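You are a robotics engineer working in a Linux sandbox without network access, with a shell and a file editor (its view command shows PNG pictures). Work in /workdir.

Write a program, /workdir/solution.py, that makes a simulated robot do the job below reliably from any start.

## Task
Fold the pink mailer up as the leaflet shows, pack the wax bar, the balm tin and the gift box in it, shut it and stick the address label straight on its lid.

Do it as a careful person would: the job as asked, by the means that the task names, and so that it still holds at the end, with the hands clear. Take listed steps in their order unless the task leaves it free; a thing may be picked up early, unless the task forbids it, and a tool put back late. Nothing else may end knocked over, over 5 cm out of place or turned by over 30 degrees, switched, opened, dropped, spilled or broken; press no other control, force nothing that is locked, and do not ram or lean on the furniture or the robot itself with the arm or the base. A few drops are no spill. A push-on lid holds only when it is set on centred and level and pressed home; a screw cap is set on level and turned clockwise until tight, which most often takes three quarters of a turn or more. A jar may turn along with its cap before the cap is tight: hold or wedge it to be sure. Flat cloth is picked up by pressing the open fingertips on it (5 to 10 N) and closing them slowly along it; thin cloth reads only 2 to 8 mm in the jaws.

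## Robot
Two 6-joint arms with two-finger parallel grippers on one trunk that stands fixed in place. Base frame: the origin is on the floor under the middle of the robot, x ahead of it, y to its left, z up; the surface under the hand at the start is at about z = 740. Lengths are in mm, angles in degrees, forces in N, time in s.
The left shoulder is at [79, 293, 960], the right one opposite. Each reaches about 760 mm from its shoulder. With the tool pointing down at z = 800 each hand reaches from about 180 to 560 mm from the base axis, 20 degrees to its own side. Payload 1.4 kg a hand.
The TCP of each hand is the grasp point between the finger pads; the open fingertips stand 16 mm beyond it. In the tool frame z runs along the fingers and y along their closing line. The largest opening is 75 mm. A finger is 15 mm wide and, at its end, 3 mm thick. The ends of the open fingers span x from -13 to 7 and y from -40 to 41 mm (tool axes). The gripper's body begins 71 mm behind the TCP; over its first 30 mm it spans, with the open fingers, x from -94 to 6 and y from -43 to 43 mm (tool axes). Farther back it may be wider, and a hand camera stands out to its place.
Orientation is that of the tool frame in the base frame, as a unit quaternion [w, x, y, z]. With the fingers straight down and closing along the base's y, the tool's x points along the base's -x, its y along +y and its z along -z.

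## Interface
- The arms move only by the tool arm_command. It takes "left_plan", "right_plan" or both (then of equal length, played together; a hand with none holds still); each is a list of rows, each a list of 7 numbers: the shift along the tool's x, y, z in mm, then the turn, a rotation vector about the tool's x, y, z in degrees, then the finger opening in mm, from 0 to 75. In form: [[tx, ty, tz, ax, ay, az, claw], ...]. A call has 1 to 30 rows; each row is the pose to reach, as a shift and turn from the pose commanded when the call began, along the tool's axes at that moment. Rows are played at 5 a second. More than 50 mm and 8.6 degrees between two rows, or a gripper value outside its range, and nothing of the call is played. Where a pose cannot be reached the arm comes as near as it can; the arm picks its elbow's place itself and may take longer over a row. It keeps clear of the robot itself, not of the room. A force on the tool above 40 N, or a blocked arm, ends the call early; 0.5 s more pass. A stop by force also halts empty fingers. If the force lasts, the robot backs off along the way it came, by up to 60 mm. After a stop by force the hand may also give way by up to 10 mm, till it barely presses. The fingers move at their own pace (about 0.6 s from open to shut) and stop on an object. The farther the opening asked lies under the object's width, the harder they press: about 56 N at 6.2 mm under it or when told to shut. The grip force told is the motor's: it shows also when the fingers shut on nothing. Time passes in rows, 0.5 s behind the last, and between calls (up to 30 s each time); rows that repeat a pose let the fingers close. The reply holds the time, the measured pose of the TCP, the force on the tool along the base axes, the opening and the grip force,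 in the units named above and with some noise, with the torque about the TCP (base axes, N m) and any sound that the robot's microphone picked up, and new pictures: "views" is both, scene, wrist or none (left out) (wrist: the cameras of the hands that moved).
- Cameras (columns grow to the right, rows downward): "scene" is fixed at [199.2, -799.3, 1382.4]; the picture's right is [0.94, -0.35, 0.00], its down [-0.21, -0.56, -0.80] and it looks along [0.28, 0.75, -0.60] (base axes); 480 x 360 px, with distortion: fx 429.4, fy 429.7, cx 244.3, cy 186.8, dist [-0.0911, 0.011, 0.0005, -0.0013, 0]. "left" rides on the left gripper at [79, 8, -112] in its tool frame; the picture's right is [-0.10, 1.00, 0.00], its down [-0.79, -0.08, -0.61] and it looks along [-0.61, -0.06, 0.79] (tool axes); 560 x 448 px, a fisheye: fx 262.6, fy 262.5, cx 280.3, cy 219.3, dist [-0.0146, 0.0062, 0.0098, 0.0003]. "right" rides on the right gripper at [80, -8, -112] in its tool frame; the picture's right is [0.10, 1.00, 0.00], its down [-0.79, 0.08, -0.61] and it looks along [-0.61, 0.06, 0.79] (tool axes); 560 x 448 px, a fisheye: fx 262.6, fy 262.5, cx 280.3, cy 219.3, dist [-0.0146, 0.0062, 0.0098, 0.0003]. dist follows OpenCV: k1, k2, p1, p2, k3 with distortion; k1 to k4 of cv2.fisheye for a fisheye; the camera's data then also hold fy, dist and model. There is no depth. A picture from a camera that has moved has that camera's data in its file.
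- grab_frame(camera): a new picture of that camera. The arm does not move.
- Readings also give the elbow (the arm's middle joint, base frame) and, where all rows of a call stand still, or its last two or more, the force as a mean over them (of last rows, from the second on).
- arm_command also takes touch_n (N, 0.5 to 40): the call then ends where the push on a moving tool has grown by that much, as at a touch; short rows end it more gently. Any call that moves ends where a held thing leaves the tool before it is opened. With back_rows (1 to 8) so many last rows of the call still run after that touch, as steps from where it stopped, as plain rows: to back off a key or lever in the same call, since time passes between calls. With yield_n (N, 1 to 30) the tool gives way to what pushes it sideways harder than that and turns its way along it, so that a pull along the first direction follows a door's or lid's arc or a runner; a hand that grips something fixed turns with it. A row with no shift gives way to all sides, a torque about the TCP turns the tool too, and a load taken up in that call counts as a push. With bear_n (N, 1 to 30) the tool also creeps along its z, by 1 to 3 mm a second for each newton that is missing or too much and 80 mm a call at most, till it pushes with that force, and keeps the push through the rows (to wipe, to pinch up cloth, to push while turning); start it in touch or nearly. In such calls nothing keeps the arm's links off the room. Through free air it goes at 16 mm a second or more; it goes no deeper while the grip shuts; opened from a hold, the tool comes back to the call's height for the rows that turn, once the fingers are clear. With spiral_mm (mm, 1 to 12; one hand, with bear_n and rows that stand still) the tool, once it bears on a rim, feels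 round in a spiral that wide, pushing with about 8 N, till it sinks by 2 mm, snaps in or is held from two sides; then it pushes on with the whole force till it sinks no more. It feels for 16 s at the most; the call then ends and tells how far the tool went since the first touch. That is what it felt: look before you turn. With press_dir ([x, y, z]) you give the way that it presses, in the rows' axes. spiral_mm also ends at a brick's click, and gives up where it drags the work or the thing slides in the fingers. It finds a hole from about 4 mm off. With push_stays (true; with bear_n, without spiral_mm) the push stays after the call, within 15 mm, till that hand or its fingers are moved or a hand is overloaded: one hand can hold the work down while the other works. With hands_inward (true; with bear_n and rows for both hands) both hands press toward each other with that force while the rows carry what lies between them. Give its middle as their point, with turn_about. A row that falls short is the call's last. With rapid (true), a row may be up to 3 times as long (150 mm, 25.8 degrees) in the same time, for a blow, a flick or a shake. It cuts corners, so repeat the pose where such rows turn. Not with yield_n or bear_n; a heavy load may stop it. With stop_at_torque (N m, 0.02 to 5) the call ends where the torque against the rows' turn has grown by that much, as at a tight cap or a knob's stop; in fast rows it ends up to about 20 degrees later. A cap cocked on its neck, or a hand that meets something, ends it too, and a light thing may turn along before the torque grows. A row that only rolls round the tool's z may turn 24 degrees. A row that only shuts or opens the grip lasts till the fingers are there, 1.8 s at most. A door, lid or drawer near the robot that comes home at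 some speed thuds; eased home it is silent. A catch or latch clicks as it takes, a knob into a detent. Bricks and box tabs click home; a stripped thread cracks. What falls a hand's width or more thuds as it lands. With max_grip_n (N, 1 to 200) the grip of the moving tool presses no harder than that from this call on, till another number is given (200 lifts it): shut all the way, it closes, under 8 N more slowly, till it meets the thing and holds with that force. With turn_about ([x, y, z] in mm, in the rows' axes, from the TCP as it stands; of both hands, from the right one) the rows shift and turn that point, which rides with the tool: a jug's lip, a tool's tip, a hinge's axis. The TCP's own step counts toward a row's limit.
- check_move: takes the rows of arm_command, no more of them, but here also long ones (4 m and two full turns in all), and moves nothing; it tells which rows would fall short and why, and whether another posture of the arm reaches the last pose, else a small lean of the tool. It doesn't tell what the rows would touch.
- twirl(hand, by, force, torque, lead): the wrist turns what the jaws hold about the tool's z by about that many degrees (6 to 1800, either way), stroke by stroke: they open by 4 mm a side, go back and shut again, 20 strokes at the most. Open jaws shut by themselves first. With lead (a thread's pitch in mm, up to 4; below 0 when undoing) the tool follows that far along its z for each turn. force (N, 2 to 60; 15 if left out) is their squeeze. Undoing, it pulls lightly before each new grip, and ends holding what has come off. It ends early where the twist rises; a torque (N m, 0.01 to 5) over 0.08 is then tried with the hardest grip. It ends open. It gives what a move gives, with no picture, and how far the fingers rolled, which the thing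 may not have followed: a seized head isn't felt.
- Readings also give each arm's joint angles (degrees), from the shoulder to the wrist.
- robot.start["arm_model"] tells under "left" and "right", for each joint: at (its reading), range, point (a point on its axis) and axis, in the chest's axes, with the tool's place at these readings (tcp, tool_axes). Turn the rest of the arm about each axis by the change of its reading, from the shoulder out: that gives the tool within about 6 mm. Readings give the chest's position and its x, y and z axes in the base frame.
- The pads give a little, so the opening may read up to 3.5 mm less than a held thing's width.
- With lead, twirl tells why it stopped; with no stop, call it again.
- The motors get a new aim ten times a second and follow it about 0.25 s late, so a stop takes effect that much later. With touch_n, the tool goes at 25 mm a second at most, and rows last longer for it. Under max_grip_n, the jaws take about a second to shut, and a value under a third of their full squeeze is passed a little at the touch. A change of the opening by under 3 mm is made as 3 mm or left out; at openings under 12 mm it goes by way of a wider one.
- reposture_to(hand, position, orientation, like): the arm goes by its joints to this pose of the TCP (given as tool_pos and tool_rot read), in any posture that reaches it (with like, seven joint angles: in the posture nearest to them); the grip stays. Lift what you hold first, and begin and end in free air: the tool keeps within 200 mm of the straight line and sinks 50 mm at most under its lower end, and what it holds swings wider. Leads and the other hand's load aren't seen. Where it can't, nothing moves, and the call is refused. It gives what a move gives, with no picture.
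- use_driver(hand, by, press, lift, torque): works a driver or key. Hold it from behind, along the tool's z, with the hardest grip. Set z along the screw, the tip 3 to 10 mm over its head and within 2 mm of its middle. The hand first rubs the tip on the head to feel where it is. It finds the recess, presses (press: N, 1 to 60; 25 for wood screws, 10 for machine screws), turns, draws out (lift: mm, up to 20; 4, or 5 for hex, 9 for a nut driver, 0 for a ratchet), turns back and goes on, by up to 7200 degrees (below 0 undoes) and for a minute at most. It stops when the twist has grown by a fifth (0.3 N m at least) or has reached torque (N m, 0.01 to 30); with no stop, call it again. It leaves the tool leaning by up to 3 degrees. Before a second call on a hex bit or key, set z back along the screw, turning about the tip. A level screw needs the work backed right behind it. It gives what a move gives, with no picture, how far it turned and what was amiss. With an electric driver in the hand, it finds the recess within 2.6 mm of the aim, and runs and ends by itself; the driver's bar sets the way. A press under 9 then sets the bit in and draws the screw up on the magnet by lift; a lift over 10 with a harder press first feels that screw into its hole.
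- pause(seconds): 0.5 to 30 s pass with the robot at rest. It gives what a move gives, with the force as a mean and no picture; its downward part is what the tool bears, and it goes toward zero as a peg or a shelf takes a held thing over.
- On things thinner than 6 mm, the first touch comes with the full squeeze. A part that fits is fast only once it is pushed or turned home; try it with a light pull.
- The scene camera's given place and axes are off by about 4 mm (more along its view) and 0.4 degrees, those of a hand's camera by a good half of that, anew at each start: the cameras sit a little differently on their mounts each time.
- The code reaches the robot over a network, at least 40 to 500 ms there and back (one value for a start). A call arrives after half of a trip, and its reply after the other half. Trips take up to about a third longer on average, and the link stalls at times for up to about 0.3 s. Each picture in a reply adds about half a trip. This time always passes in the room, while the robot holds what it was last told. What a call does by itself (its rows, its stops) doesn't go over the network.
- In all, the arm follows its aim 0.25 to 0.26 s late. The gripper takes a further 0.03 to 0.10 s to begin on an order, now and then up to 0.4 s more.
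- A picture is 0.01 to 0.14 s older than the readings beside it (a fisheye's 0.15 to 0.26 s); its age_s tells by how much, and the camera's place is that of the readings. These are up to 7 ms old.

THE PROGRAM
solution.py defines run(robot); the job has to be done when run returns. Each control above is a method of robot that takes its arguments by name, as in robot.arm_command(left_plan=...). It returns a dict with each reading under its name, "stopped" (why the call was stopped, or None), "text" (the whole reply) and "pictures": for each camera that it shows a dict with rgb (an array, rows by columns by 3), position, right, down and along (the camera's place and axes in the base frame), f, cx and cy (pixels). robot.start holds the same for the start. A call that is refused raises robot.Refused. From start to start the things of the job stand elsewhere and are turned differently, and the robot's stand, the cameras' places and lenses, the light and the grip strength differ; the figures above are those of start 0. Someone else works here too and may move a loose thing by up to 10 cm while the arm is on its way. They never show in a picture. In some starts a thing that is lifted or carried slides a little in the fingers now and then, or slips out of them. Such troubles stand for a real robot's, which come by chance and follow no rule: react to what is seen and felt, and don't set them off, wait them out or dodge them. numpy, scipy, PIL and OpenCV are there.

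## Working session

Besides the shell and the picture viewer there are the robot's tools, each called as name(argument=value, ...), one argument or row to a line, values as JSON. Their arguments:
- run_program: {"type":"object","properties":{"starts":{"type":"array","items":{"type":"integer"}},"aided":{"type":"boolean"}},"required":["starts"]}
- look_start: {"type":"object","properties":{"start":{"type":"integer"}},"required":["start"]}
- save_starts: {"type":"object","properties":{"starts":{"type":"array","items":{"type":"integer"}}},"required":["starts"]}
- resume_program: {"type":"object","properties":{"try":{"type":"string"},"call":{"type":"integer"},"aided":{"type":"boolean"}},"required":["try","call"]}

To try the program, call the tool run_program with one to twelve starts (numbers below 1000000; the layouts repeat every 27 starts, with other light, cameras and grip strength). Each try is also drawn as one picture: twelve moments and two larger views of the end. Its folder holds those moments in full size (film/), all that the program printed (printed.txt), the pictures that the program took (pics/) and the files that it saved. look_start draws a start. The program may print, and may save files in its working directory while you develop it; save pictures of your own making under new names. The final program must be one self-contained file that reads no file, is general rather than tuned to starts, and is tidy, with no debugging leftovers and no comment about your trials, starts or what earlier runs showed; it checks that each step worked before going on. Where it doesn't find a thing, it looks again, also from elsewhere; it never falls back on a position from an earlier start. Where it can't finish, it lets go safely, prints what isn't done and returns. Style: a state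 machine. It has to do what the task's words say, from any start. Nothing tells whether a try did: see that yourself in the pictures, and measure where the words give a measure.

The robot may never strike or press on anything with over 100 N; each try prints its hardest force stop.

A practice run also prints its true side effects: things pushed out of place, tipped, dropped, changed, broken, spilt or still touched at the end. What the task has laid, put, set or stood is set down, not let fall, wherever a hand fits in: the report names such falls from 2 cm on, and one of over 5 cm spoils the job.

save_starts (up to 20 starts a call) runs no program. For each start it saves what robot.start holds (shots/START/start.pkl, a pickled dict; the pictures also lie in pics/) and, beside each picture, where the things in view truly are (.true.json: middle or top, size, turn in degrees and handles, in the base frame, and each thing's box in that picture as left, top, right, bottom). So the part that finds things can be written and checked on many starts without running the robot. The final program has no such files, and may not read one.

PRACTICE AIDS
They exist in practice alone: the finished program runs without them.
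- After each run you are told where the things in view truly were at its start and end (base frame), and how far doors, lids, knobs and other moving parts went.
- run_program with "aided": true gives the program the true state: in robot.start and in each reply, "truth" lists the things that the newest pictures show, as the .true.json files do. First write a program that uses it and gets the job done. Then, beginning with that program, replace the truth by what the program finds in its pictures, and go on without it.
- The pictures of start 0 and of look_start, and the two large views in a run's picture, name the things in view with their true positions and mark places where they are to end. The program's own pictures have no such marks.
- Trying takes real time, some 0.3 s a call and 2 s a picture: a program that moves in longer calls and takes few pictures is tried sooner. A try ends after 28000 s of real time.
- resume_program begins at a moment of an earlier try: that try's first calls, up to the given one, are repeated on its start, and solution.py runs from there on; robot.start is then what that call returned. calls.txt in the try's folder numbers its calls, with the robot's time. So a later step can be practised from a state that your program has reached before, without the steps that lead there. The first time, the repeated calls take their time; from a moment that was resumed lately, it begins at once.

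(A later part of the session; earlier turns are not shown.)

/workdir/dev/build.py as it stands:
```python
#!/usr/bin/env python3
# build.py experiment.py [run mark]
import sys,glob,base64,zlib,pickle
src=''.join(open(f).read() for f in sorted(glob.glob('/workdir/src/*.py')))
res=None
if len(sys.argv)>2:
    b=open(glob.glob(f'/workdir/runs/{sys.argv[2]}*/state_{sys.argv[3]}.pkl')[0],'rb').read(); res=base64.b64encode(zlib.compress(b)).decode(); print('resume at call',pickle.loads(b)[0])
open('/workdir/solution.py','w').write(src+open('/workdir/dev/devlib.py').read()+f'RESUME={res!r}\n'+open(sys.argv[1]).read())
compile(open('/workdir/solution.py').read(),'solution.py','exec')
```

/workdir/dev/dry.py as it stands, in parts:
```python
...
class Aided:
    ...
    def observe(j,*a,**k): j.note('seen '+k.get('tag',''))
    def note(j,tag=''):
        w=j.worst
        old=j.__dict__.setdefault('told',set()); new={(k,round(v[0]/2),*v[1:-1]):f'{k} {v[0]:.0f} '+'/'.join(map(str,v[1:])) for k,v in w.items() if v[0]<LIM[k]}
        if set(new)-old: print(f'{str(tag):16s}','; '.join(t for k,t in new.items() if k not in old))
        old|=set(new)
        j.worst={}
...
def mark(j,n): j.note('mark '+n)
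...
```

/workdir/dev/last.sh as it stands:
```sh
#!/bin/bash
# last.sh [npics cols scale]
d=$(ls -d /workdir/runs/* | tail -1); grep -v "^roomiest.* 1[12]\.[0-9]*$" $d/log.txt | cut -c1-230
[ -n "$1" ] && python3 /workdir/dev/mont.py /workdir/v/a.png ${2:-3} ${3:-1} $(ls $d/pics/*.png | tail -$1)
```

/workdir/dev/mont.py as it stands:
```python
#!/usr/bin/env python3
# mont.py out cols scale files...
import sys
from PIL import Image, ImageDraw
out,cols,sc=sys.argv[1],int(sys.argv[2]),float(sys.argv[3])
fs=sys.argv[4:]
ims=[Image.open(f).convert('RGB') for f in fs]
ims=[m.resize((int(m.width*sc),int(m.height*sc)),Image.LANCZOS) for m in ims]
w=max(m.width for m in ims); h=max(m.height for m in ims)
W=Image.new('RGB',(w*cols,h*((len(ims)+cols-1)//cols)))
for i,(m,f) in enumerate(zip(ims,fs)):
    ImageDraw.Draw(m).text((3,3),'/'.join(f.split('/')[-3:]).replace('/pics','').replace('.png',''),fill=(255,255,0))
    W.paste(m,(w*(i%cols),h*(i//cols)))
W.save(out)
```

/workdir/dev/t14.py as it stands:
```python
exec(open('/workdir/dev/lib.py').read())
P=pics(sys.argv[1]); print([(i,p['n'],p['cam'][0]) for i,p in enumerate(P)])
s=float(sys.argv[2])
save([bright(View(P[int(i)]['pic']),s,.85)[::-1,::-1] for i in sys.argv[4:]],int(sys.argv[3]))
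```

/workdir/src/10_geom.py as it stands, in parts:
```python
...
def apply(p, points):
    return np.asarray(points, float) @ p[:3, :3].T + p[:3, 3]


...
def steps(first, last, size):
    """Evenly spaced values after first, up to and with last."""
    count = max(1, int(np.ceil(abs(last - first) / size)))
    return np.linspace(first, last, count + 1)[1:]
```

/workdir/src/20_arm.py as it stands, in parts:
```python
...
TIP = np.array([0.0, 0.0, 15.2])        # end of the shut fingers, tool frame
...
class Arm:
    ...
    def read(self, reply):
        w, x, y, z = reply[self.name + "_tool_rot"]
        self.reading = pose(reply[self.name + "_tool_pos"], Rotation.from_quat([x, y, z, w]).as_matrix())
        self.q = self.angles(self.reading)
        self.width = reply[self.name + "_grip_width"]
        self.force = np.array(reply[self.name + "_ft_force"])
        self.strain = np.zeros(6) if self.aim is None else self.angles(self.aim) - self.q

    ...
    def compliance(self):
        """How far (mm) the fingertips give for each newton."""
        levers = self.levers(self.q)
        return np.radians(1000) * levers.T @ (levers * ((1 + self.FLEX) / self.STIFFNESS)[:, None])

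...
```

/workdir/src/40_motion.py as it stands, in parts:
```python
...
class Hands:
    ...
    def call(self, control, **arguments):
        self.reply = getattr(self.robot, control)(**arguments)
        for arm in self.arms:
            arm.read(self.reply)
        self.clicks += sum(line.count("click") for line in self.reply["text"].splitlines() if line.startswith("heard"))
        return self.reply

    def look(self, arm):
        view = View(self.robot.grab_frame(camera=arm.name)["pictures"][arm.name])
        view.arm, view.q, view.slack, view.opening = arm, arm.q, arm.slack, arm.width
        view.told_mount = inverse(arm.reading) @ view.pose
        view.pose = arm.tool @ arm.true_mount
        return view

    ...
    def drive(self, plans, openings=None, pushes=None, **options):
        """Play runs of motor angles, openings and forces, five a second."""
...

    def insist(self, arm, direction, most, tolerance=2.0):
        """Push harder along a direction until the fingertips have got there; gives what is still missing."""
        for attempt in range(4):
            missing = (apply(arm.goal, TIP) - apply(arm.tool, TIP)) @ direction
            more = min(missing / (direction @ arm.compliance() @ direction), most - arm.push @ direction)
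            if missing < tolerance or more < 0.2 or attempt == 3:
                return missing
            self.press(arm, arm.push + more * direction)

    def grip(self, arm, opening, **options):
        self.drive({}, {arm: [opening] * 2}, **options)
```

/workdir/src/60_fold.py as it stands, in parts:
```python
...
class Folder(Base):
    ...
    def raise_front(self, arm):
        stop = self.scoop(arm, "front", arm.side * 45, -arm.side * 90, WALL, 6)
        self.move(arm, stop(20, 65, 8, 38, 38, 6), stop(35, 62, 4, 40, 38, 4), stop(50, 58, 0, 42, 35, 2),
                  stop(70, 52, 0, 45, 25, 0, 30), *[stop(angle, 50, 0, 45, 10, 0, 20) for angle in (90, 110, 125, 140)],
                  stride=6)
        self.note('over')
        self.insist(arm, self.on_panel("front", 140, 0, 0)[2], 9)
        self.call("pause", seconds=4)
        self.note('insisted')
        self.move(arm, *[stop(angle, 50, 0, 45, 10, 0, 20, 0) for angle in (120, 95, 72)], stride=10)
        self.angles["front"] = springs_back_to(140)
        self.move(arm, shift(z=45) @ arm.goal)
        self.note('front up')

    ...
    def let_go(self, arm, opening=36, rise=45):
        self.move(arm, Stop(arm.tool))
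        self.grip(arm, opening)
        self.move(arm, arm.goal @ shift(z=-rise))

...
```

resume_program(
  try="042_start13",
  call=301,
  aided=true,
)

```text
start 13: the program ran to its end; ended at 776 s after 23 calls; force stops 0; side effects: none; picture: runs/044_start13/film.png
truly, at the start (base frame, mm): pink mailer middle [380.0, -39.0, 741.0], turned -100.0 degrees; wax bar middle [434.0, 320.0, 753.0], turned -90.0 degrees; pink mailer inside top [384.0, -39.0, 743.0], turned -100.0 degrees; balm tin middle [346.0, 315.0, 753.0], turned -79.0 degrees; gift box middle [522.0, 325.0, 753.0], turned -83.0 degrees; address label middle [439.0, -390.0, 815.0], turned -100.0 degrees; pink mailer left inner wall middle [415.0, 155.0, 741.0], turned to 0.0 degrees (shut 90.0, open 0.0); pink mailer left wall top middle [409.0, 121.0, 741.0], turned to 0.0 degrees (shut 90.0, open 0.0); pink mailer left front ear middle [315.0, 90.0, 741.0], turned to -0.0 degrees (shut 90.0, open 0.0); order tray middle [434.0, 320.0, 744.0], turned -87.0 degrees; pink mailer left outer wall middle [403.0, 85.0, 741.0], turned to -0.0 degrees (shut 90.0, open 0.0); label feeder middle [476.0, -396.0, 777.0], turned -100.0 degrees; pink mailer left back ear middle [487.0, 59.0, 741.0], turned to 0.0 degrees (shut 90.0, open 0.0); pink mailer right inner wall middle [345.0, -233.0, 741.0], turned to 0.0 degrees (shut 90.0, open 0.0); pink mailer front wall middle [293.0, -23.0, 741.0], turned to 0.0 degrees (shut 90.0, open 0.0); pink mailer right wall top middle [351.0, -198.0, 741.0], turned to 0.0 degrees (shut 90.0, open 0.0)
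truly, at the end (base frame, mm): pink mailer middle [404.0, -3.0, 741.0], turned -93.0 degrees; wax bar middle [397.0, 1.0, 752.0], turned 2.0 degrees; pink mailer inside top [408.0, -3.0, 743.0], turned -93.0 degrees; gift box middle [396.0, -48.0, 752.0], turned -180.0 degrees; address label middle [439.0, -390.0, 815.0], turned -100.0 degrees; pink mailer right wall top middle [399.0, -93.0, 807.0], turned to 87.8 degrees (shut 90.0, open 0.0); pink mailer left wall top middle [409.0, 87.0, 807.0], turned to 88.3 degrees (shut 90.0, open 0.0); pink mailer right lid wing middle [431.0, -101.0, 860.0], turned to 54.3 degrees (shut 90.0, open 0.0); pink mailer left lid wing middle [442.0, 91.0, 860.0], turned to 53.4 degrees (shut 90.0, open 0.0); pink mailer right inner wall middle [399.0, -90.0, 775.0], turned to 91.5 degrees (shut 90.0, open 0.0); pink mailer right outer wall middle [399.0, -97.0, 774.0], turned to 89.6 degrees (shut 90.0, open 0.0); pink mailer left inner wall middle [409.0, 83.0, 775.0], turned to 91.0 degrees (shut 90.0, open 0.0); pink mailer left outer wall middle [409.0, 90.0, 774.0], turned to 89.6 degrees (shut 90.0, open 0.0); pink mailer front wall middle [347.0, 0.0, 774.0], turned to 89.4 degrees (shut 90.0, open 0.0); pink mailer lid middle [456.0, -6.0, 861.0], turned to 2.5 degrees (shut 90.0, open 0.0); pink mailer tuck flap middle [430.0, -5.0, 935.0], turned to 44.4 degrees (shut 90.0, open 0.0)
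truly, parts that move: pink mailer left inner wall turns from 90 (shut) to 0 (open) degrees: 0 at the start, 0 to 91 on the way, 91 at the end; pink mailer left wall top turns from 90 (shut) to 0 (open) degrees: 0 at the start, 0 to 88.4 on the way, 88.3 at the end; pink mailer left front ear turns from 90 (shut) to 0 (open) degrees: -0 at the start, -0 to 89.5 on the way, 89.5 at the end; pink mailer left outer wall turns from 90 (shut) to 0 (open) degrees: -0 at the start, -0 to 89.6 on the way, 89.6 at the end; pink mailer left back ear turns from 90 (shut) to 0 (open) degrees: 0 at the start, 0 to 0 on the way, 0 at the end; pink mailer right inner wall turns from 90 (shut) to 0 (open) degrees: 0 at the start, 0 to 91.5 on the way, 91.5 at the end; pink mailer front wall turns from 90 (shut) to 0 (open) degrees: 0 at the start, 0 to 89.4 on the way, 89.4 at the end; pink mailer right wall top turns from 90 (shut) to 0 (open) degrees: 0 at the start, 0 to 87.8 on the way, 87.8 at the end
```

```bash
cd /workdir && dev/last.sh
```

```text
[306] astride [404.0, -4.0, 741.0] -3.0 0 lid=-29 tuck=49 LW=-2 LO=90 LT=88 LI=91 RW=-1 RO=90 RT=88 RI=92 | l (96,123,123) (-3,0,-3) F(-1,1,1) w20 r (96,-122,123) (-2,0,-3) F(0,0,1) w20
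[307] turned [410.0, -4.0, 742.0] -3.0 0 LW=90 RW=90 | l (58,80,147) (0,-1,0) F(-2,2,-2) w2 r (57,-80,146) (-1,1,-1) F(-1,-2,-1) w2
[308] raised [406.0, -4.0, 741.0] -3.0 0 front=89 lid=11 LFE=90 RW=91 | l (1,80,122) (-4,-1,-5) F(0,0,4) w2 r (2,-80,122) (-3,0,-5) F(0,-1,2) w2
[309] ('lowered', 21.6, 22.1) [404.0, -3.0, 741.0] -3.0 0 lid=13 | l (-3,80,121) (0,0,1) F(0,-1,6) w2 r (-2,-80,121) (1,1,1) F(1,-1,3) w2
[310] ('lowered', 19.0, 19.8) [403.0, -3.0, 741.0] -3.0 0 lid=19 | l (-9,80,113) (1,0,3) F(0,0,5) w2 r (-9,-80,113) (1,1,2) F(1,1,5) w2
[311] ('lowered', 19.4, 19.2) lid=24 | l (-13,79,107) (2,-1,6) F(-1,0,4) w2 r (-12,-79,107) (3,1,6) F(0,1,6) w2
[312] ('lowered', 19.3, 19.5) lid=25 LW=92 RW=93 | l (-14,78,105) (5,-2,15) F(-1,0,7) w2 r (-14,-78,105) (6,2,15) F(0,1,7) w2
== mark wings 313 t 742.6
  (derived left outer 89.67
[317] seen  [403.5   0.3] -2.83 front=89 back=89 lid=26 tuck=44 LFE=90 LW=84 LT=88 LI=91 RW=93 RO=90 RT=88 RI=92
[321] seen  [404.2   0.6] -2.93 front=89 back=89 lid=2 LW=53 LO=90 LT=88 LI=91 RW=54 RO=90 RT=88 RI=92
[324] seen  [404.2   0.6] -2.93 front=89 back=89 lid=2 LW=53 LO=90 LT=88 LI=91 RW=54 RO=90 RT=88 RI=92
== mark end 324 t 774.4
real 102.17 cpu 1.93 pics 4
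```

```bash
cd /workdir && python3 - <<'E'
s=open('src/40_motion.py').read()
old=s[s.index("    def insist"):s.index("    def grip")]
new='''    def insist(self, arms, direction, most, tolerance=2.0):
        """Push harder along a direction until the fingertips have got there; gives what is still missing."""
        for attempt in range(6):
            missing = {arm: (apply(arm.goal, TIP) - apply(arm.tool, TIP)) @ direction for arm in arms}
            more = {arm: min(way / (direction @ arm.compliance() @ direction), most - arm.push @ direction, 3)
                    for arm, way in missing.items() if way > tolerance}
            if max(more.values(), default=0) < 0.2 or attempt == 5:
                return max(missing.values())
            self.drive({}, pushes={arm: arm.push + np.outer(steps(0, force, 1), direction) for arm, force in more.items()})

'''
s=s.replace(old,new); open('src/40_motion.py','w').write(s)
s=open('src/60_fold.py').read().replace("self.insist(arm,","self.insist([arm],"); open('src/60_fold.py','w').write(s)
E
cat > exp/e14.py <<'E'
class Job(Aided,Closer): pass
def experiment(j):
    L,R=j.arms
    for f in(6,8,10,13):
        j.insist(j.arms,-Z,f); j.note(f)
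    j.look(L); j.look(R); j.call('pause',seconds=5); mark(j,'wings')
    j.let_go(L,14,30); j.observe(L); j.let_go(R,14,30); j.observe(R); j.call('pause',seconds=20); j.observe(R,L)
E
python3 dev/build.py exp/e14.py 044 wings
```

```text
resume at call 313
```

resume_program(
  try="044_start13",
  call=313,
  aided=true,
)

```text
start 13: the program ran to its end; ended at 750 s after 6 calls; force stops 0; side effects: order box right dust is still touched; order box left dust is still touched; picture: runs/045_start13/film.png
truly, at the start (base frame, mm): pink mailer middle [380.0, -39.0, 741.0], turned -100.0 degrees; wax bar middle [434.0, 320.0, 753.0], turned -90.0 degrees; pink mailer inside top [384.0, -39.0, 743.0], turned -100.0 degrees; balm tin middle [346.0, 315.0, 753.0], turned -79.0 degrees; gift box middle [522.0, 325.0, 753.0], turned -83.0 degrees; address label middle [439.0, -390.0, 815.0], turned -100.0 degrees; pink mailer left inner wall middle [415.0, 155.0, 741.0], turned to 0.0 degrees (shut 90.0, open 0.0); pink mailer left wall top middle [409.0, 121.0, 741.0], turned to 0.0 degrees (shut 90.0, open 0.0); pink mailer left front ear middle [315.0, 90.0, 741.0], turned to -0.0 degrees (shut 90.0, open 0.0); order tray middle [434.0, 320.0, 744.0], turned -87.0 degrees; pink mailer left outer wall middle [403.0, 85.0, 741.0], turned to -0.0 degrees (shut 90.0, open 0.0); label feeder middle [476.0, -396.0, 777.0], turned -100.0 degrees; pink mailer left back ear middle [487.0, 59.0, 741.0], turned to 0.0 degrees (shut 90.0, open 0.0); pink mailer right inner wall middle [345.0, -233.0, 741.0], turned to 0.0 degrees (shut 90.0, open 0.0); pink mailer front wall middle [293.0, -23.0, 741.0], turned to 0.0 degrees (shut 90.0, open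 0.0); pink mailer right wall top middle [351.0, -198.0, 741.0], turned to 0.0 degrees (shut 90.0, open 0.0)
truly, at the end (base frame, mm): pink mailer middle [404.0, -3.0, 741.0], turned -93.0 degrees; wax bar middle [396.0, 1.0, 752.0], turned 2.0 degrees; pink mailer inside top [408.0, -3.0, 743.0], turned -93.0 degrees; gift box middle [397.0, -48.0, 752.0], turned -179.0 degrees; address label middle [439.0, -390.0, 815.0], turned -100.0 degrees; pink mailer left lid wing middle [416.0, 78.0, 844.0], turned to 90.7 degrees (shut 90.0, open 0.0); pink mailer right lid wing middle [408.0, -84.0, 844.0], turned to 92.5 degrees (shut 90.0, open 0.0); pink mailer right wall top middle [399.0, -93.0, 807.0], turned to 87.8 degrees (shut 90.0, open 0.0); pink mailer left wall top middle [408.0, 87.0, 807.0], turned to 88.3 degrees (shut 90.0, open 0.0); pink mailer left front ear middle [376.0, 88.0, 773.0], turned to 89.5 degrees (shut 90.0, open 0.0); pink mailer right inner wall middle [400.0, -89.0, 775.0], turned to 91.5 degrees (shut 90.0, open 0.0); pink mailer left inner wall middle [408.0, 83.0, 775.0], turned to 91.0 degrees (shut 90.0, open 0.0); pink mailer right outer wall middle [399.0, -97.0, 774.0], turned to 89.6 degrees (shut 90.0, open 0.0); pink mailer left outer wall middle [408.0, 90.0, 774.0], turned to 89.6 degrees (shut 90.0, open 0.0); pink mailer lid middle [433.0, -5.0, 855.0], turned to 26.6 degrees (shut 90.0, open 0.0); pink mailer tuck flap middle [381.0, -2.0, 912.0], turned to 44.6 degrees (shut 90.0, open 0.0)
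truly, parts that move: pink mailer left inner wall turns from 90 (shut) to 0 (open) degrees: 0 at the start, 0 to 91 on the way, 91 at the end; pink mailer left wall top turns from 90 (shut) to 0 (open) degrees: 0 at the start, 0 to 88.4 on the way, 88.3 at the end; pink mailer left front ear turns from 90 (shut) to 0 (open) degrees: -0 at the start, -0 to 89.5 on the way, 89.5 at the end; pink mailer left outer wall turns from 90 (shut) to 0 (open) degrees: -0 at the start, -0 to 89.6 on the way, 89.6 at the end; pink mailer left back ear turns from 90 (shut) to 0 (open) degrees: 0 at the start, 0 to 0 on the way, 0 at the end; pink mailer right inner wall turns from 90 (shut) to 0 (open) degrees: 0 at the start, 0 to 91.5 on the way, 91.5 at the end; pink mailer front wall turns from 90 (shut) to 0 (open) degrees: 0 at the start, 0 to 89.4 on the way, 89.4 at the end; pink mailer right wall top turns from 90 (shut) to 0 (open) degrees: 0 at the start, 0 to 87.8 on the way, 87.8 at the end
CRASH
```

```bash
cd /workdir && dev/last.sh;  python3 dev/t14.py 045 1 3 0 1 2
```

```text
[314] 6 [403.0, -3.0, 741.0] -3.0 0 front=89 lid=26 LFE=90 LW=92 LO=90 LT=88 LI=91 RW=93 RO=90 RT=88 RI=92 | l (-14,78,105) (6,-2,15) F(-2,1,8) w2 r (-14,-77,105) (5,3,15) F(1,0,10) w2
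[315] 8 [403.0, -3.0, 742.0] -3.0 0  | l (-13,79,105) (6,-2,15) F(-1,0,10) w2 r (-14,-78,105) (6,3,15) F(-2,1,15) w2
[316] 10  | l (-14,77,106) (6,-3,15) F(-1,1,11) w2 r (-14,-78,105) (6,2,15) F(-1,0,14) w2
  ! 317 right hand out of reach, approached as far as the arm can: row 1 (row 1: the arm would meet the robot's body; short by 5.0 mm and 1.0 degrees)
Traceback (most recent call last):
  File "solution.py", line 1416, in run
    try: experiment(j)
  File "solution.py", line 1487, in experiment
    j.insist(j.arms,-Z,f); j.note(f)
  File "solution.py", line 834, in insist
    self.drive({}, pushes={arm: arm.push + np.outer(steps(0, force, 1), direction) for arm, force in more.items()})
  File "solution.py", line 786, in drive
    raise (Slipped if slipped else Trouble)(f"the arm was stopped: {why}")
<run_path>.Trouble: the arm was stopped: out of reach

== mark end 319 t 749.8
real 17.57 cpu 0.84 pics 0
[]Traceback (most recent call last):
  File "/workdir/dev/t14.py", line 4, in <module>
    save([bright(View(P[int(i)]['pic']),s,.85)[::-1,::-1] for i in sys.argv[4:]],int(sys.argv[3]))
                      ~^^^^^^^^
IndexError: list index out of range
```

```bash
cd /workdir && ls && wc -l src/*.py dev/*.py exp/*.py && cat src/10_geom.py src/15_view.py src/20_arm.py
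```

```text
dev
exp
pics
runs
shots
solution.py
src
start0
v
    97 src/10_geom.py
    98 src/15_view.py
   188 src/20_arm.py
   203 src/30_mailer.py
    92 src/35_room.py
   159 src/40_motion.py
    71 src/45_plan.py
    41 src/50_job.py
   269 src/60_fold.py
    77 src/70_pack.py
    65 src/80_close.py
     9 dev/build.py
    17 dev/cam0.py
   121 dev/devlib.py
    63 dev/dry.py
    77 dev/flat0.py
    46 dev/kin0.py
    10 dev/layouts.py
    35 dev/lib.py
    23 dev/lib0.py
    14 dev/mont.py
     9 dev/plot.py
    11 dev/t1.py
     2 dev/t10.py
    19 dev/t11.py
    12 dev/t12.py
    18 dev/t13.py
     4 dev/t14.py
     7 dev/t15.py
    29 dev/t2.py
    29 dev/t3.py
    16 dev/t4.py
    23 dev/t5.py
     9 dev/t6.py
    35 dev/t7.py
    15 dev/t8.py
    14 dev/t9.py
     8 dev/zoom.py
    17 exp/e1.py
    17 exp/e10.py
    10 exp/e11.py
    10 exp/e12.py
     9 exp/e13.py
     7 exp/e14.py
    13 exp/e2.py
    14 exp/e3.py
    16 exp/e4.py
    15 exp/e5.py
     7 exp/e6.py
    18 exp/e7.py
    11 exp/e8.py
    15 exp/e9.py
  2214 total
import itertools
import re
from contextlib import suppress

import cv2
import numpy as np
from scipy.ndimage import map_coordinates
from scipy.spatial import ConvexHull
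from scipy.spatial.transform import Rotation

# ---------------------------------------------------------------- geometry
# Lengths are in mm and angles in degrees; a pose is a 4 x 4 matrix.

X, Y, Z = np.eye(3)
TABLE_Z = 740.0


def unit(v):
    v = np.asarray(v, float)
    return v / (np.linalg.norm(v, axis=-1, keepdims=True) + 1e-12)


def sin(a):
    return np.sin(np.radians(a))


def cos(a):
    return np.cos(np.radians(a))


def atan2(y, x):
    return np.degrees(np.arctan2(y, x))


def wrap(a, period=360.0):
    return (a + period / 2) % period - period / 2


def rotation(vector):
    return Rotation.from_rotvec(np.radians(vector)).as_matrix()


def rotation_vector(matrix):
    return np.degrees(Rotation.from_matrix(matrix[..., :3, :3]).as_rotvec())


def pose(position=(0, 0, 0), axes=np.eye(3)):
    result = np.eye(4)
    result[:3, :3] = axes
    result[:3, 3] = position
    return result


def shift(x=0.0, y=0.0, z=0.0):
    return pose((x, y, z))


def turn(axis, angle, about=(0, 0, 0)):
    """The turn by an angle about an axis through a point."""
    x, y, z = axis
    k = np.array([[0, -z, y], [z, 0, -x], [-y, x, 0]])
    axes = np.eye(3) + sin(angle) * k + (1 - cos(angle)) * k @ k
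    return pose(about - axes @ about, axes)


def inverse(p):
    return np.linalg.inv(p)


def apply(p, points):
    return np.asarray(points, float) @ p[:3, :3].T + p[:3, 3]


def nudge(six):
    """The pose of a shift and a rotation vector."""
    return pose(six[:3], rotation(six[3:]))


def difference(a, b):
    """Shift and rotation vector that lead from pose a to pose b, in a's axes."""
    d = inverse(a) @ b
    return np.concatenate([d[..., :3, 3], rotation_vector(d)], -1)


def heading(p):
    return atan2(p[1, 0], p[0, 0])


def on_table(x, y, yaw, z=TABLE_Z):
    return shift(x, y, z) @ turn(Z, yaw)


def steps(first, last, size):
    """Evenly spaced values after first, up to and with last."""
    count = max(1, int(np.ceil(abs(last - first) / size)))
    return np.linspace(first, last, count + 1)[1:]


# ---------------------------------------------------------------- pictures

class View:
    """A picture with the lens and the pose of its camera."""

    def __init__(self, picture):
        self.rgb = np.asarray(picture["rgb"], np.float32)
        u, _, v = np.linalg.svd(np.array([picture["right"], picture["down"], picture["along"]], float).T)
        self.pose = pose(picture["position"], u @ v)
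        self.focal = np.array([picture["f"], picture.get("fy", picture["f"])])
        self.centre = np.array([picture["cx"], picture["cy"]])
        self.k = np.r_[np.asarray(picture.get("dist", []), float), np.zeros(5)]
        self.fisheye = picture.get("model") == "fisheye"
        red, green, blue = np.moveaxis(self.rgb, -1, 0)
        self.light = (red + green + blue) / 3
        self.pink = (red + blue - 2 * green) / (3 * self.light + 30)

    def lens(self, points):
        """Pixels of points given in the camera's frame."""
        k = self.k
        if self.fisheye:
            radius = np.hypot(points[..., 0], points[..., 1]) + 1e-9
            angle = np.arctan2(radius, points[..., 2])
            s = np.minimum(angle, 1.6)**2
            gain = angle * (1 + s * (k[0] + s * (k[1] + s * (k[2] + s * k[3])))) / radius
            return points[..., :2] * gain[..., None] * self.focal + self.centre
        x, y = np.moveaxis(points[..., :2] / np.maximum(points[..., 2:], 1e-3), -1, 0)
        s = np.minimum(x * x + y * y, 2)
        gain = 1 + s * (k[0] + s * (k[1] + s * k[4]))
        return np.stack([x * gain + 2 * k[2] * x * y + k[3] * (s + 2 * x * x),
                         y * gain + 2 * k[3] * x * y + k[2] * (s + 2 * y * y)], -1) * self.focal + self.centre

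    def project(self, points):
        return self.lens((np.asarray(points, float) - self.pose[:3, 3]) @ self.pose[:3, :3])

    def rays(self, pixels):
        """Directions in the base frame that pixels look along."""
        guess = (np.asarray(pixels, float) - self.centre) / self.focal
        for _ in range(8):
            if self.fisheye:
                angle = np.linalg.norm(guess, axis=-1, keepdims=True) + 1e-9
                ray = np.concatenate([guess * np.sin(angle) / angle, np.cos(angle)], -1)
            else:
                ray = np.concatenate([guess, np.ones_like(guess[..., :1])], -1)
            guess = guess + (pixels - self.lens(ray)) / self.focal
        return unit(ray) @ self.pose[:3, :3].T

    def on_plane(self, pixels, z):
        rays = self.rays(pixels)
        return self.pose[:3, 3] + rays * (z - self.pose[2, 3]) / np.minimum(rays[..., 2:], -1e-3)


def sample(image, pixels, outside=np.nan):
    return map_coordinates(image, [pixels[..., 1], pixels[..., 0]], order=1, cval=outside)


def edge_normals(view, points, along, outward):
    """Pixels of points on edges, and the edges' outward normals in the picture."""
    pixels = view.project(points)
    normals = unit(view.project(points + 0.5 * along) - pixels)[:, ::-1] * [1, -1]
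    sign = np.sign(((view.project(points + 0.5 * outward) - pixels) * normals).sum(1))
    return pixels, normals * sign[:, None]


def across(pixels, normals, reach):
    """Pixels at half-pixel steps along the normals."""
    return pixels[:, None] + normals[:, None] * np.arange(-reach - 3, reach + 3.1, 0.5)[:, None]


def fall(profiles):
    """How much the values fall at each place of the profiles."""
    weights = [-0.08, -0.17, -0.27, -0.29, -0.19, 0, 0.19, 0.29, 0.27, 0.17, 0.08]
    count = profiles.shape[1] - 10
    return -np.nan_to_num(sum(w * profiles[:, i:i + count] for i, w in enumerate(weights)))


def strongest(scores):
    """Offset (pixels) and height of the highest peak in each row."""
    before, here, after = scores[:, :-2], scores[:, 1:-1], scores[:, 2:]
    peaks = np.where((here >= before) & (here > after), here, 0)
    at = np.arange(len(scores)), peaks.argmax(1)
    fine = 0.5 * (after[at] - before[at]) / np.maximum(2 * here[at] - before[at] - after[at], 1e-9)
    return (at[1] + np.clip(fine, -1, 1) - (here.shape[1] - 1) / 2) / 2, peaks[at]


def settle(residuals, start, mean, spread, scale, rounds=3):
    """Robust least squares with a prior; gives the values and their information."""
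    x = np.array(start, float)
    prior = 1 / np.asarray(spread, float)**2
    for _ in range(rounds):
        e = residuals(x)
        slopes = np.stack([(residuals(x + d) - e) / 0.01 for d in np.eye(len(x)) * 0.01], 1)
        weighted = slopes.T / (1 + (e / scale)**2)
        information = weighted @ slopes + np.diag(prior)
        x -= np.linalg.solve(information, weighted @ e + prior * (x - mean))
    return x, information


# ---------------------------------------------------------------- one arm

TIP = np.array([0.0, 0.0, 15.2])        # end of the shut fingers, tool frame
DOWN = pose(axes=np.diag([-1.0, 1.0, -1.0]))


def hand_pose(point, yaw=0.0, pitch=0.0, lean=0.0, at=TIP):
    """Tool pose that puts the tool point `at` on `point`.

    At zero angles the fingers point down and the camera looks along +x.
    pitch swings the fingers ahead, lean swings them to the left.
    """
    return (pose(point) @ turn(Z, yaw) @ turn(X, lean) @ turn(Y, -pitch)
            @ DOWN @ pose(-np.asarray(at, float)))


class Arm:
    """Kinematics of an arm, and how its true pose differs from the read one."""

    JOINTS = [0, 1, 3, 4, 5, 6]
    STIFFNESS = np.radians([80, 80, 80, 10, 10, 10])         # N m for each degree
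    PLAY = np.array([0.19, 0.08, 0.02, 0.1, 0.19, 0.2])      # lag behind the motor
    FLEX = np.array([0.06, 0.06, 0.06, 0.1, 0.1, 0.1])       # bend of a link for each degree of its motor
    # Errors: joint zeros, flex per N m, base shift and tilt, camera mount.
    ERROR_MEAN = np.r_[0, 0, 0, 1, 0, 0, 0.045, 0.04, 0.6, 0.55, 6, 0, -4, 0, -0.5, np.zeros(6)]
    ERROR_SPREAD = np.r_[1, 1, 1, 3, 3, 3, 0.04, 0.04, 0.3, 0.3, 12, 12, 8, 0.6, 0.6,
                         2.5, 2.5, 2.5, 0.25, 0.25, 0.25]

    def __init__(self, name, start):
        self.name = name
        self.side = 1 if name == "left" else -1
        model = start["arm_model"][name]
        at = np.array(model["at"])[self.JOINTS]
        points = np.array(model["point"])[self.JOINTS] + start["chest position"]
        axes = np.array(model["axis"])[self.JOINTS]
        self.limits = np.array(model["range"])[self.JOINTS]
        self.base = np.r_[points[0, :2], points[1, 2]]
        wrist = points[4] + axes[4] * (axes[4] @ (points[3] - points[4]))
        self.lengths = np.linalg.norm(np.diff([self.base, *points[1:4], wrist], axis=0), axis=1)
        forearm = points[3] - points[2]
        self.crook = at[1] + at[2] - atan2(np.hypot(*forearm[:2]), forearm[2])
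        self.to_tcp = np.array(model["tool_axes"]) @ (np.add(model["tcp"], start["chest position"]) - wrist)
        self.errors = self.ERROR_MEAN.copy()
        self.aim = None                  # the pose that the motors were last told
        self.read(start)
        self.aim = self.reading
        self.wanted = self.q.copy()      # the motor angles that this aim is meant to give
        self.sense = np.zeros(6)         # the way that each joint was last driven
        self.push = np.zeros(3)          # the force that the fingertips are to exert
        self.held = {}                   # the solid that the hand carries, with its pose in the tool's frame
        self.lags = []                   # lags seen at the ends of free moves
        self.drag, self.sag = np.ones(6), np.zeros(6)
        self.opening = min(self.width, 75.0)
        self.mount = inverse(self.reading) @ View(start["pictures"][name]).pose

    def read(self, reply):
        w, x, y, z = reply[self.name + "_tool_rot"]
        self.reading = pose(reply[self.name + "_tool_pos"], Rotation.from_quat([x, y, z, w]).as_matrix())
        self.q = self.angles(self.reading)
        self.width = reply[self.name + "_grip_width"]
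        self.force = np.array(reply[self.name + "_ft_force"])
        self.strain = np.zeros(6) if self.aim is None else self.angles(self.aim) - self.q

    def chain(self, q):
        """Tool pose, and the places of shoulder, elbow and the two wrist joints."""
        q = np.asarray(q, float)[..., None]
        yaw = -self.side * q[..., 0, :]
        ahead, left = cos(yaw) * X + sin(yaw) * Y, cos(yaw) * Y - sin(yaw) * X
        upper, fore, hand = np.moveaxis(np.cumsum(q[..., 1:4, :], -2), -2, 0)
        links = [ahead] + [sin(a) * ahead + cos(a) * Z for a in (upper, fore - self.crook, hand)]
        places = self.base + np.cumsum([n * link for n, link in zip(self.lengths, links)], 0)
        back = cos(hand) * ahead - sin(hand) * Z
        swing, roll = self.side * (q[..., 4, :] - 90), -self.side * q[..., 5, :]
        z = cos(swing) * links[3] + sin(swing) * left
        across = cos(swing) * left - sin(swing) * links[3]
        tool = np.zeros(q.shape[:-2] + (4, 4))
        tool[..., :3, :3] = np.stack([cos(roll) * back + sin(roll) * across,
                                      cos(roll) * across - sin(roll) * back, z], -1)
        tool[..., :3, 3] = places[3] + tool[..., :3, :3] @ self.to_tcp
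        tool[..., 3, 3] = 1
        return tool, places

    def angles(self, tool):
        """Joint angles of a tool pose; out of reach the elbow comes out straight."""
        x, z = tool[..., :3, 0], tool[..., :3, 2]
        wrist = tool[..., :3, 3] - tool[..., :3, :3] @ self.to_tcp - self.base
        yaw = atan2(wrist[..., 1], wrist[..., 0])

        def split(v):
            return cos(yaw) * v[..., 0] + sin(yaw) * v[..., 1], cos(yaw) * v[..., 1] - sin(yaw) * v[..., 0], v[..., 2]

        z_ahead, z_left, z_up = split(z)
        x_ahead, x_left, x_up = split(x)
        hand = 180 - atan2(z_ahead, -z_up)
        swing = atan2(z_left, np.hypot(z_ahead, z_up))
        roll = atan2(cos(swing) * x_left - sin(swing) * (sin(hand) * x_ahead + cos(hand) * x_up),
                     cos(hand) * x_ahead - sin(hand) * x_up)
        offset, upper, fore, last = self.lengths
        out = split(wrist)[0] - offset - last * sin(hand)
        up = wrist[..., 2] - last * cos(hand)
        bend = np.degrees(np.arccos(np.clip((out**2 + up**2 - upper**2 - fore**2) / (2 * upper * fore), -1, 1)))
        shoulder = atan2(out, up) - atan2(fore * sin(bend), upper + fore * cos(bend))
        elbow = bend + self.crook
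        return np.stack([-self.side * yaw, shoulder, elbow, hand - shoulder - elbow,
                         90 + self.side * swing, -self.side * roll], -1)

    def load(self, q):
        """Rough torque of the arm's own weight on the four middle joints (N m)."""
        upper, fore, hand = np.moveaxis(np.cumsum(q[..., 1:4], -1), -1, 0)
        swing = q[..., 4] - 90
        wrist = sin(hand) * (0.96 + 0.43 * cos(swing))
        elbow = wrist + 4.85 * sin(fore - self.crook)
        return np.stack([elbow + 8.25 * sin(upper), elbow, wrist, 0.43 * cos(hand) * sin(swing)], -1)

    def friction(self, q):
        """How far (degrees) each joint usually lags behind its aim."""
        lag = np.zeros(q.shape) + [0.4, 0.1, 0.1, 0.55, 0.75, 0.6]
        lag[..., 1:5] += [0.135, 0.17, 0.3, 0.3] * np.abs(self.load(q))
        return lag

    def learn_friction(self, moved):
        """After a gentle stop in free air: fit each joint's lag as sense * drag + sag."""
        self.lags.append((self.sense * moved, 1.0 * moved, self.strain / self.friction(self.q)))
        for joint, rows in enumerate(np.transpose(self.lags, (2, 0, 1))):
            rows = np.vstack([rows, (1, 0, 1), (0, 1.5, 0)])
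            self.drag[joint], self.sag[joint] = np.linalg.lstsq(rows[:, :2], rows[:, 2], rcond=None)[0]

    def levers(self, q):
        """Torque on each joint (N m) for each newton on the fingertips."""
        tips = self.chain(q[..., None, :] + np.vstack([np.zeros(6), np.eye(6) * 0.01]))[0] @ np.r_[TIP, 1]
        return np.degrees(tips[..., 1:, :3] - tips[..., :1, :3]) / 10

    def compliance(self):
        """How far (mm) the fingertips give for each newton."""
        levers = self.levers(self.q)
        return np.radians(1000) * levers.T @ (levers * ((1 + self.FLEX) / self.STIFFNESS)[:, None])

    def true_pose(self, q, sense=0.0, errors=None):
        e = self.errors if errors is None else errors
        bent = q + e[:6] - self.PLAY * sense
        bent[..., 1:5] += e[6:10] * self.load(q)
        return pose(self.base) @ nudge(np.r_[e[10:15], 0]) @ pose(-self.base) @ self.chain(bent)[0]

    def motor_angles(self, tool):
        """Motor angles that bring the tool truly to a pose."""
        target = tool
        for _ in range(3):
            q = self.angles(target)
            target = self.chain(q)[0] @ inverse(self.true_pose(q)) @ tool
        return self.angles(target)

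    def margin(self, tool):
        """How far (degrees) the joints stay from their ends at these poses."""
        q = self.motor_angles(np.asarray(tool))
        ends = np.minimum(q - self.limits[:, 0], self.limits[:, 1] - q).min(-1)
        return np.minimum(ends, q[..., 2] - self.crook - 14)

    @property
    def slack(self):
        return np.clip(self.strain / self.friction(self.q), -1, 1)

    @property
    def tool(self):
        """Where the tool truly is."""
        loaded = self.strain - self.slack * self.friction(self.q)
        return self.true_pose(self.q - self.FLEX * loaded, self.slack)

    @property
    def goal(self):
        """Where the tool was last meant to be."""
        return self.true_pose(self.wanted)

    @property
    def true_mount(self):
        return pose(self.errors[15:18]) @ self.mount @ pose(axes=rotation(self.errors[18:]))

    def aims(self, q, pushes):
        """Motor aims for a run of wanted angles and forces; each joint is led by its friction."""
        q, pushes = np.vstack([self.wanted, q]), np.vstack([self.push, pushes])
        loaded = q + np.einsum("nji,ni->nj", self.levers(q), pushes) * (1 + self.FLEX) / self.STIFFNESS
        senses = []
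        for change in np.diff(loaded, axis=0):
            self.sense = np.clip(self.sense + change / 0.1, -1, 1)
            senses.append(self.sense)
        self.wanted, self.push = q[-1], pushes[-1]
        lead = self.friction(q[1:]) * (self.drag * senses + self.sag) + self.PLAY * senses
        return self.chain(loaded[1:] + lead)[0]
```

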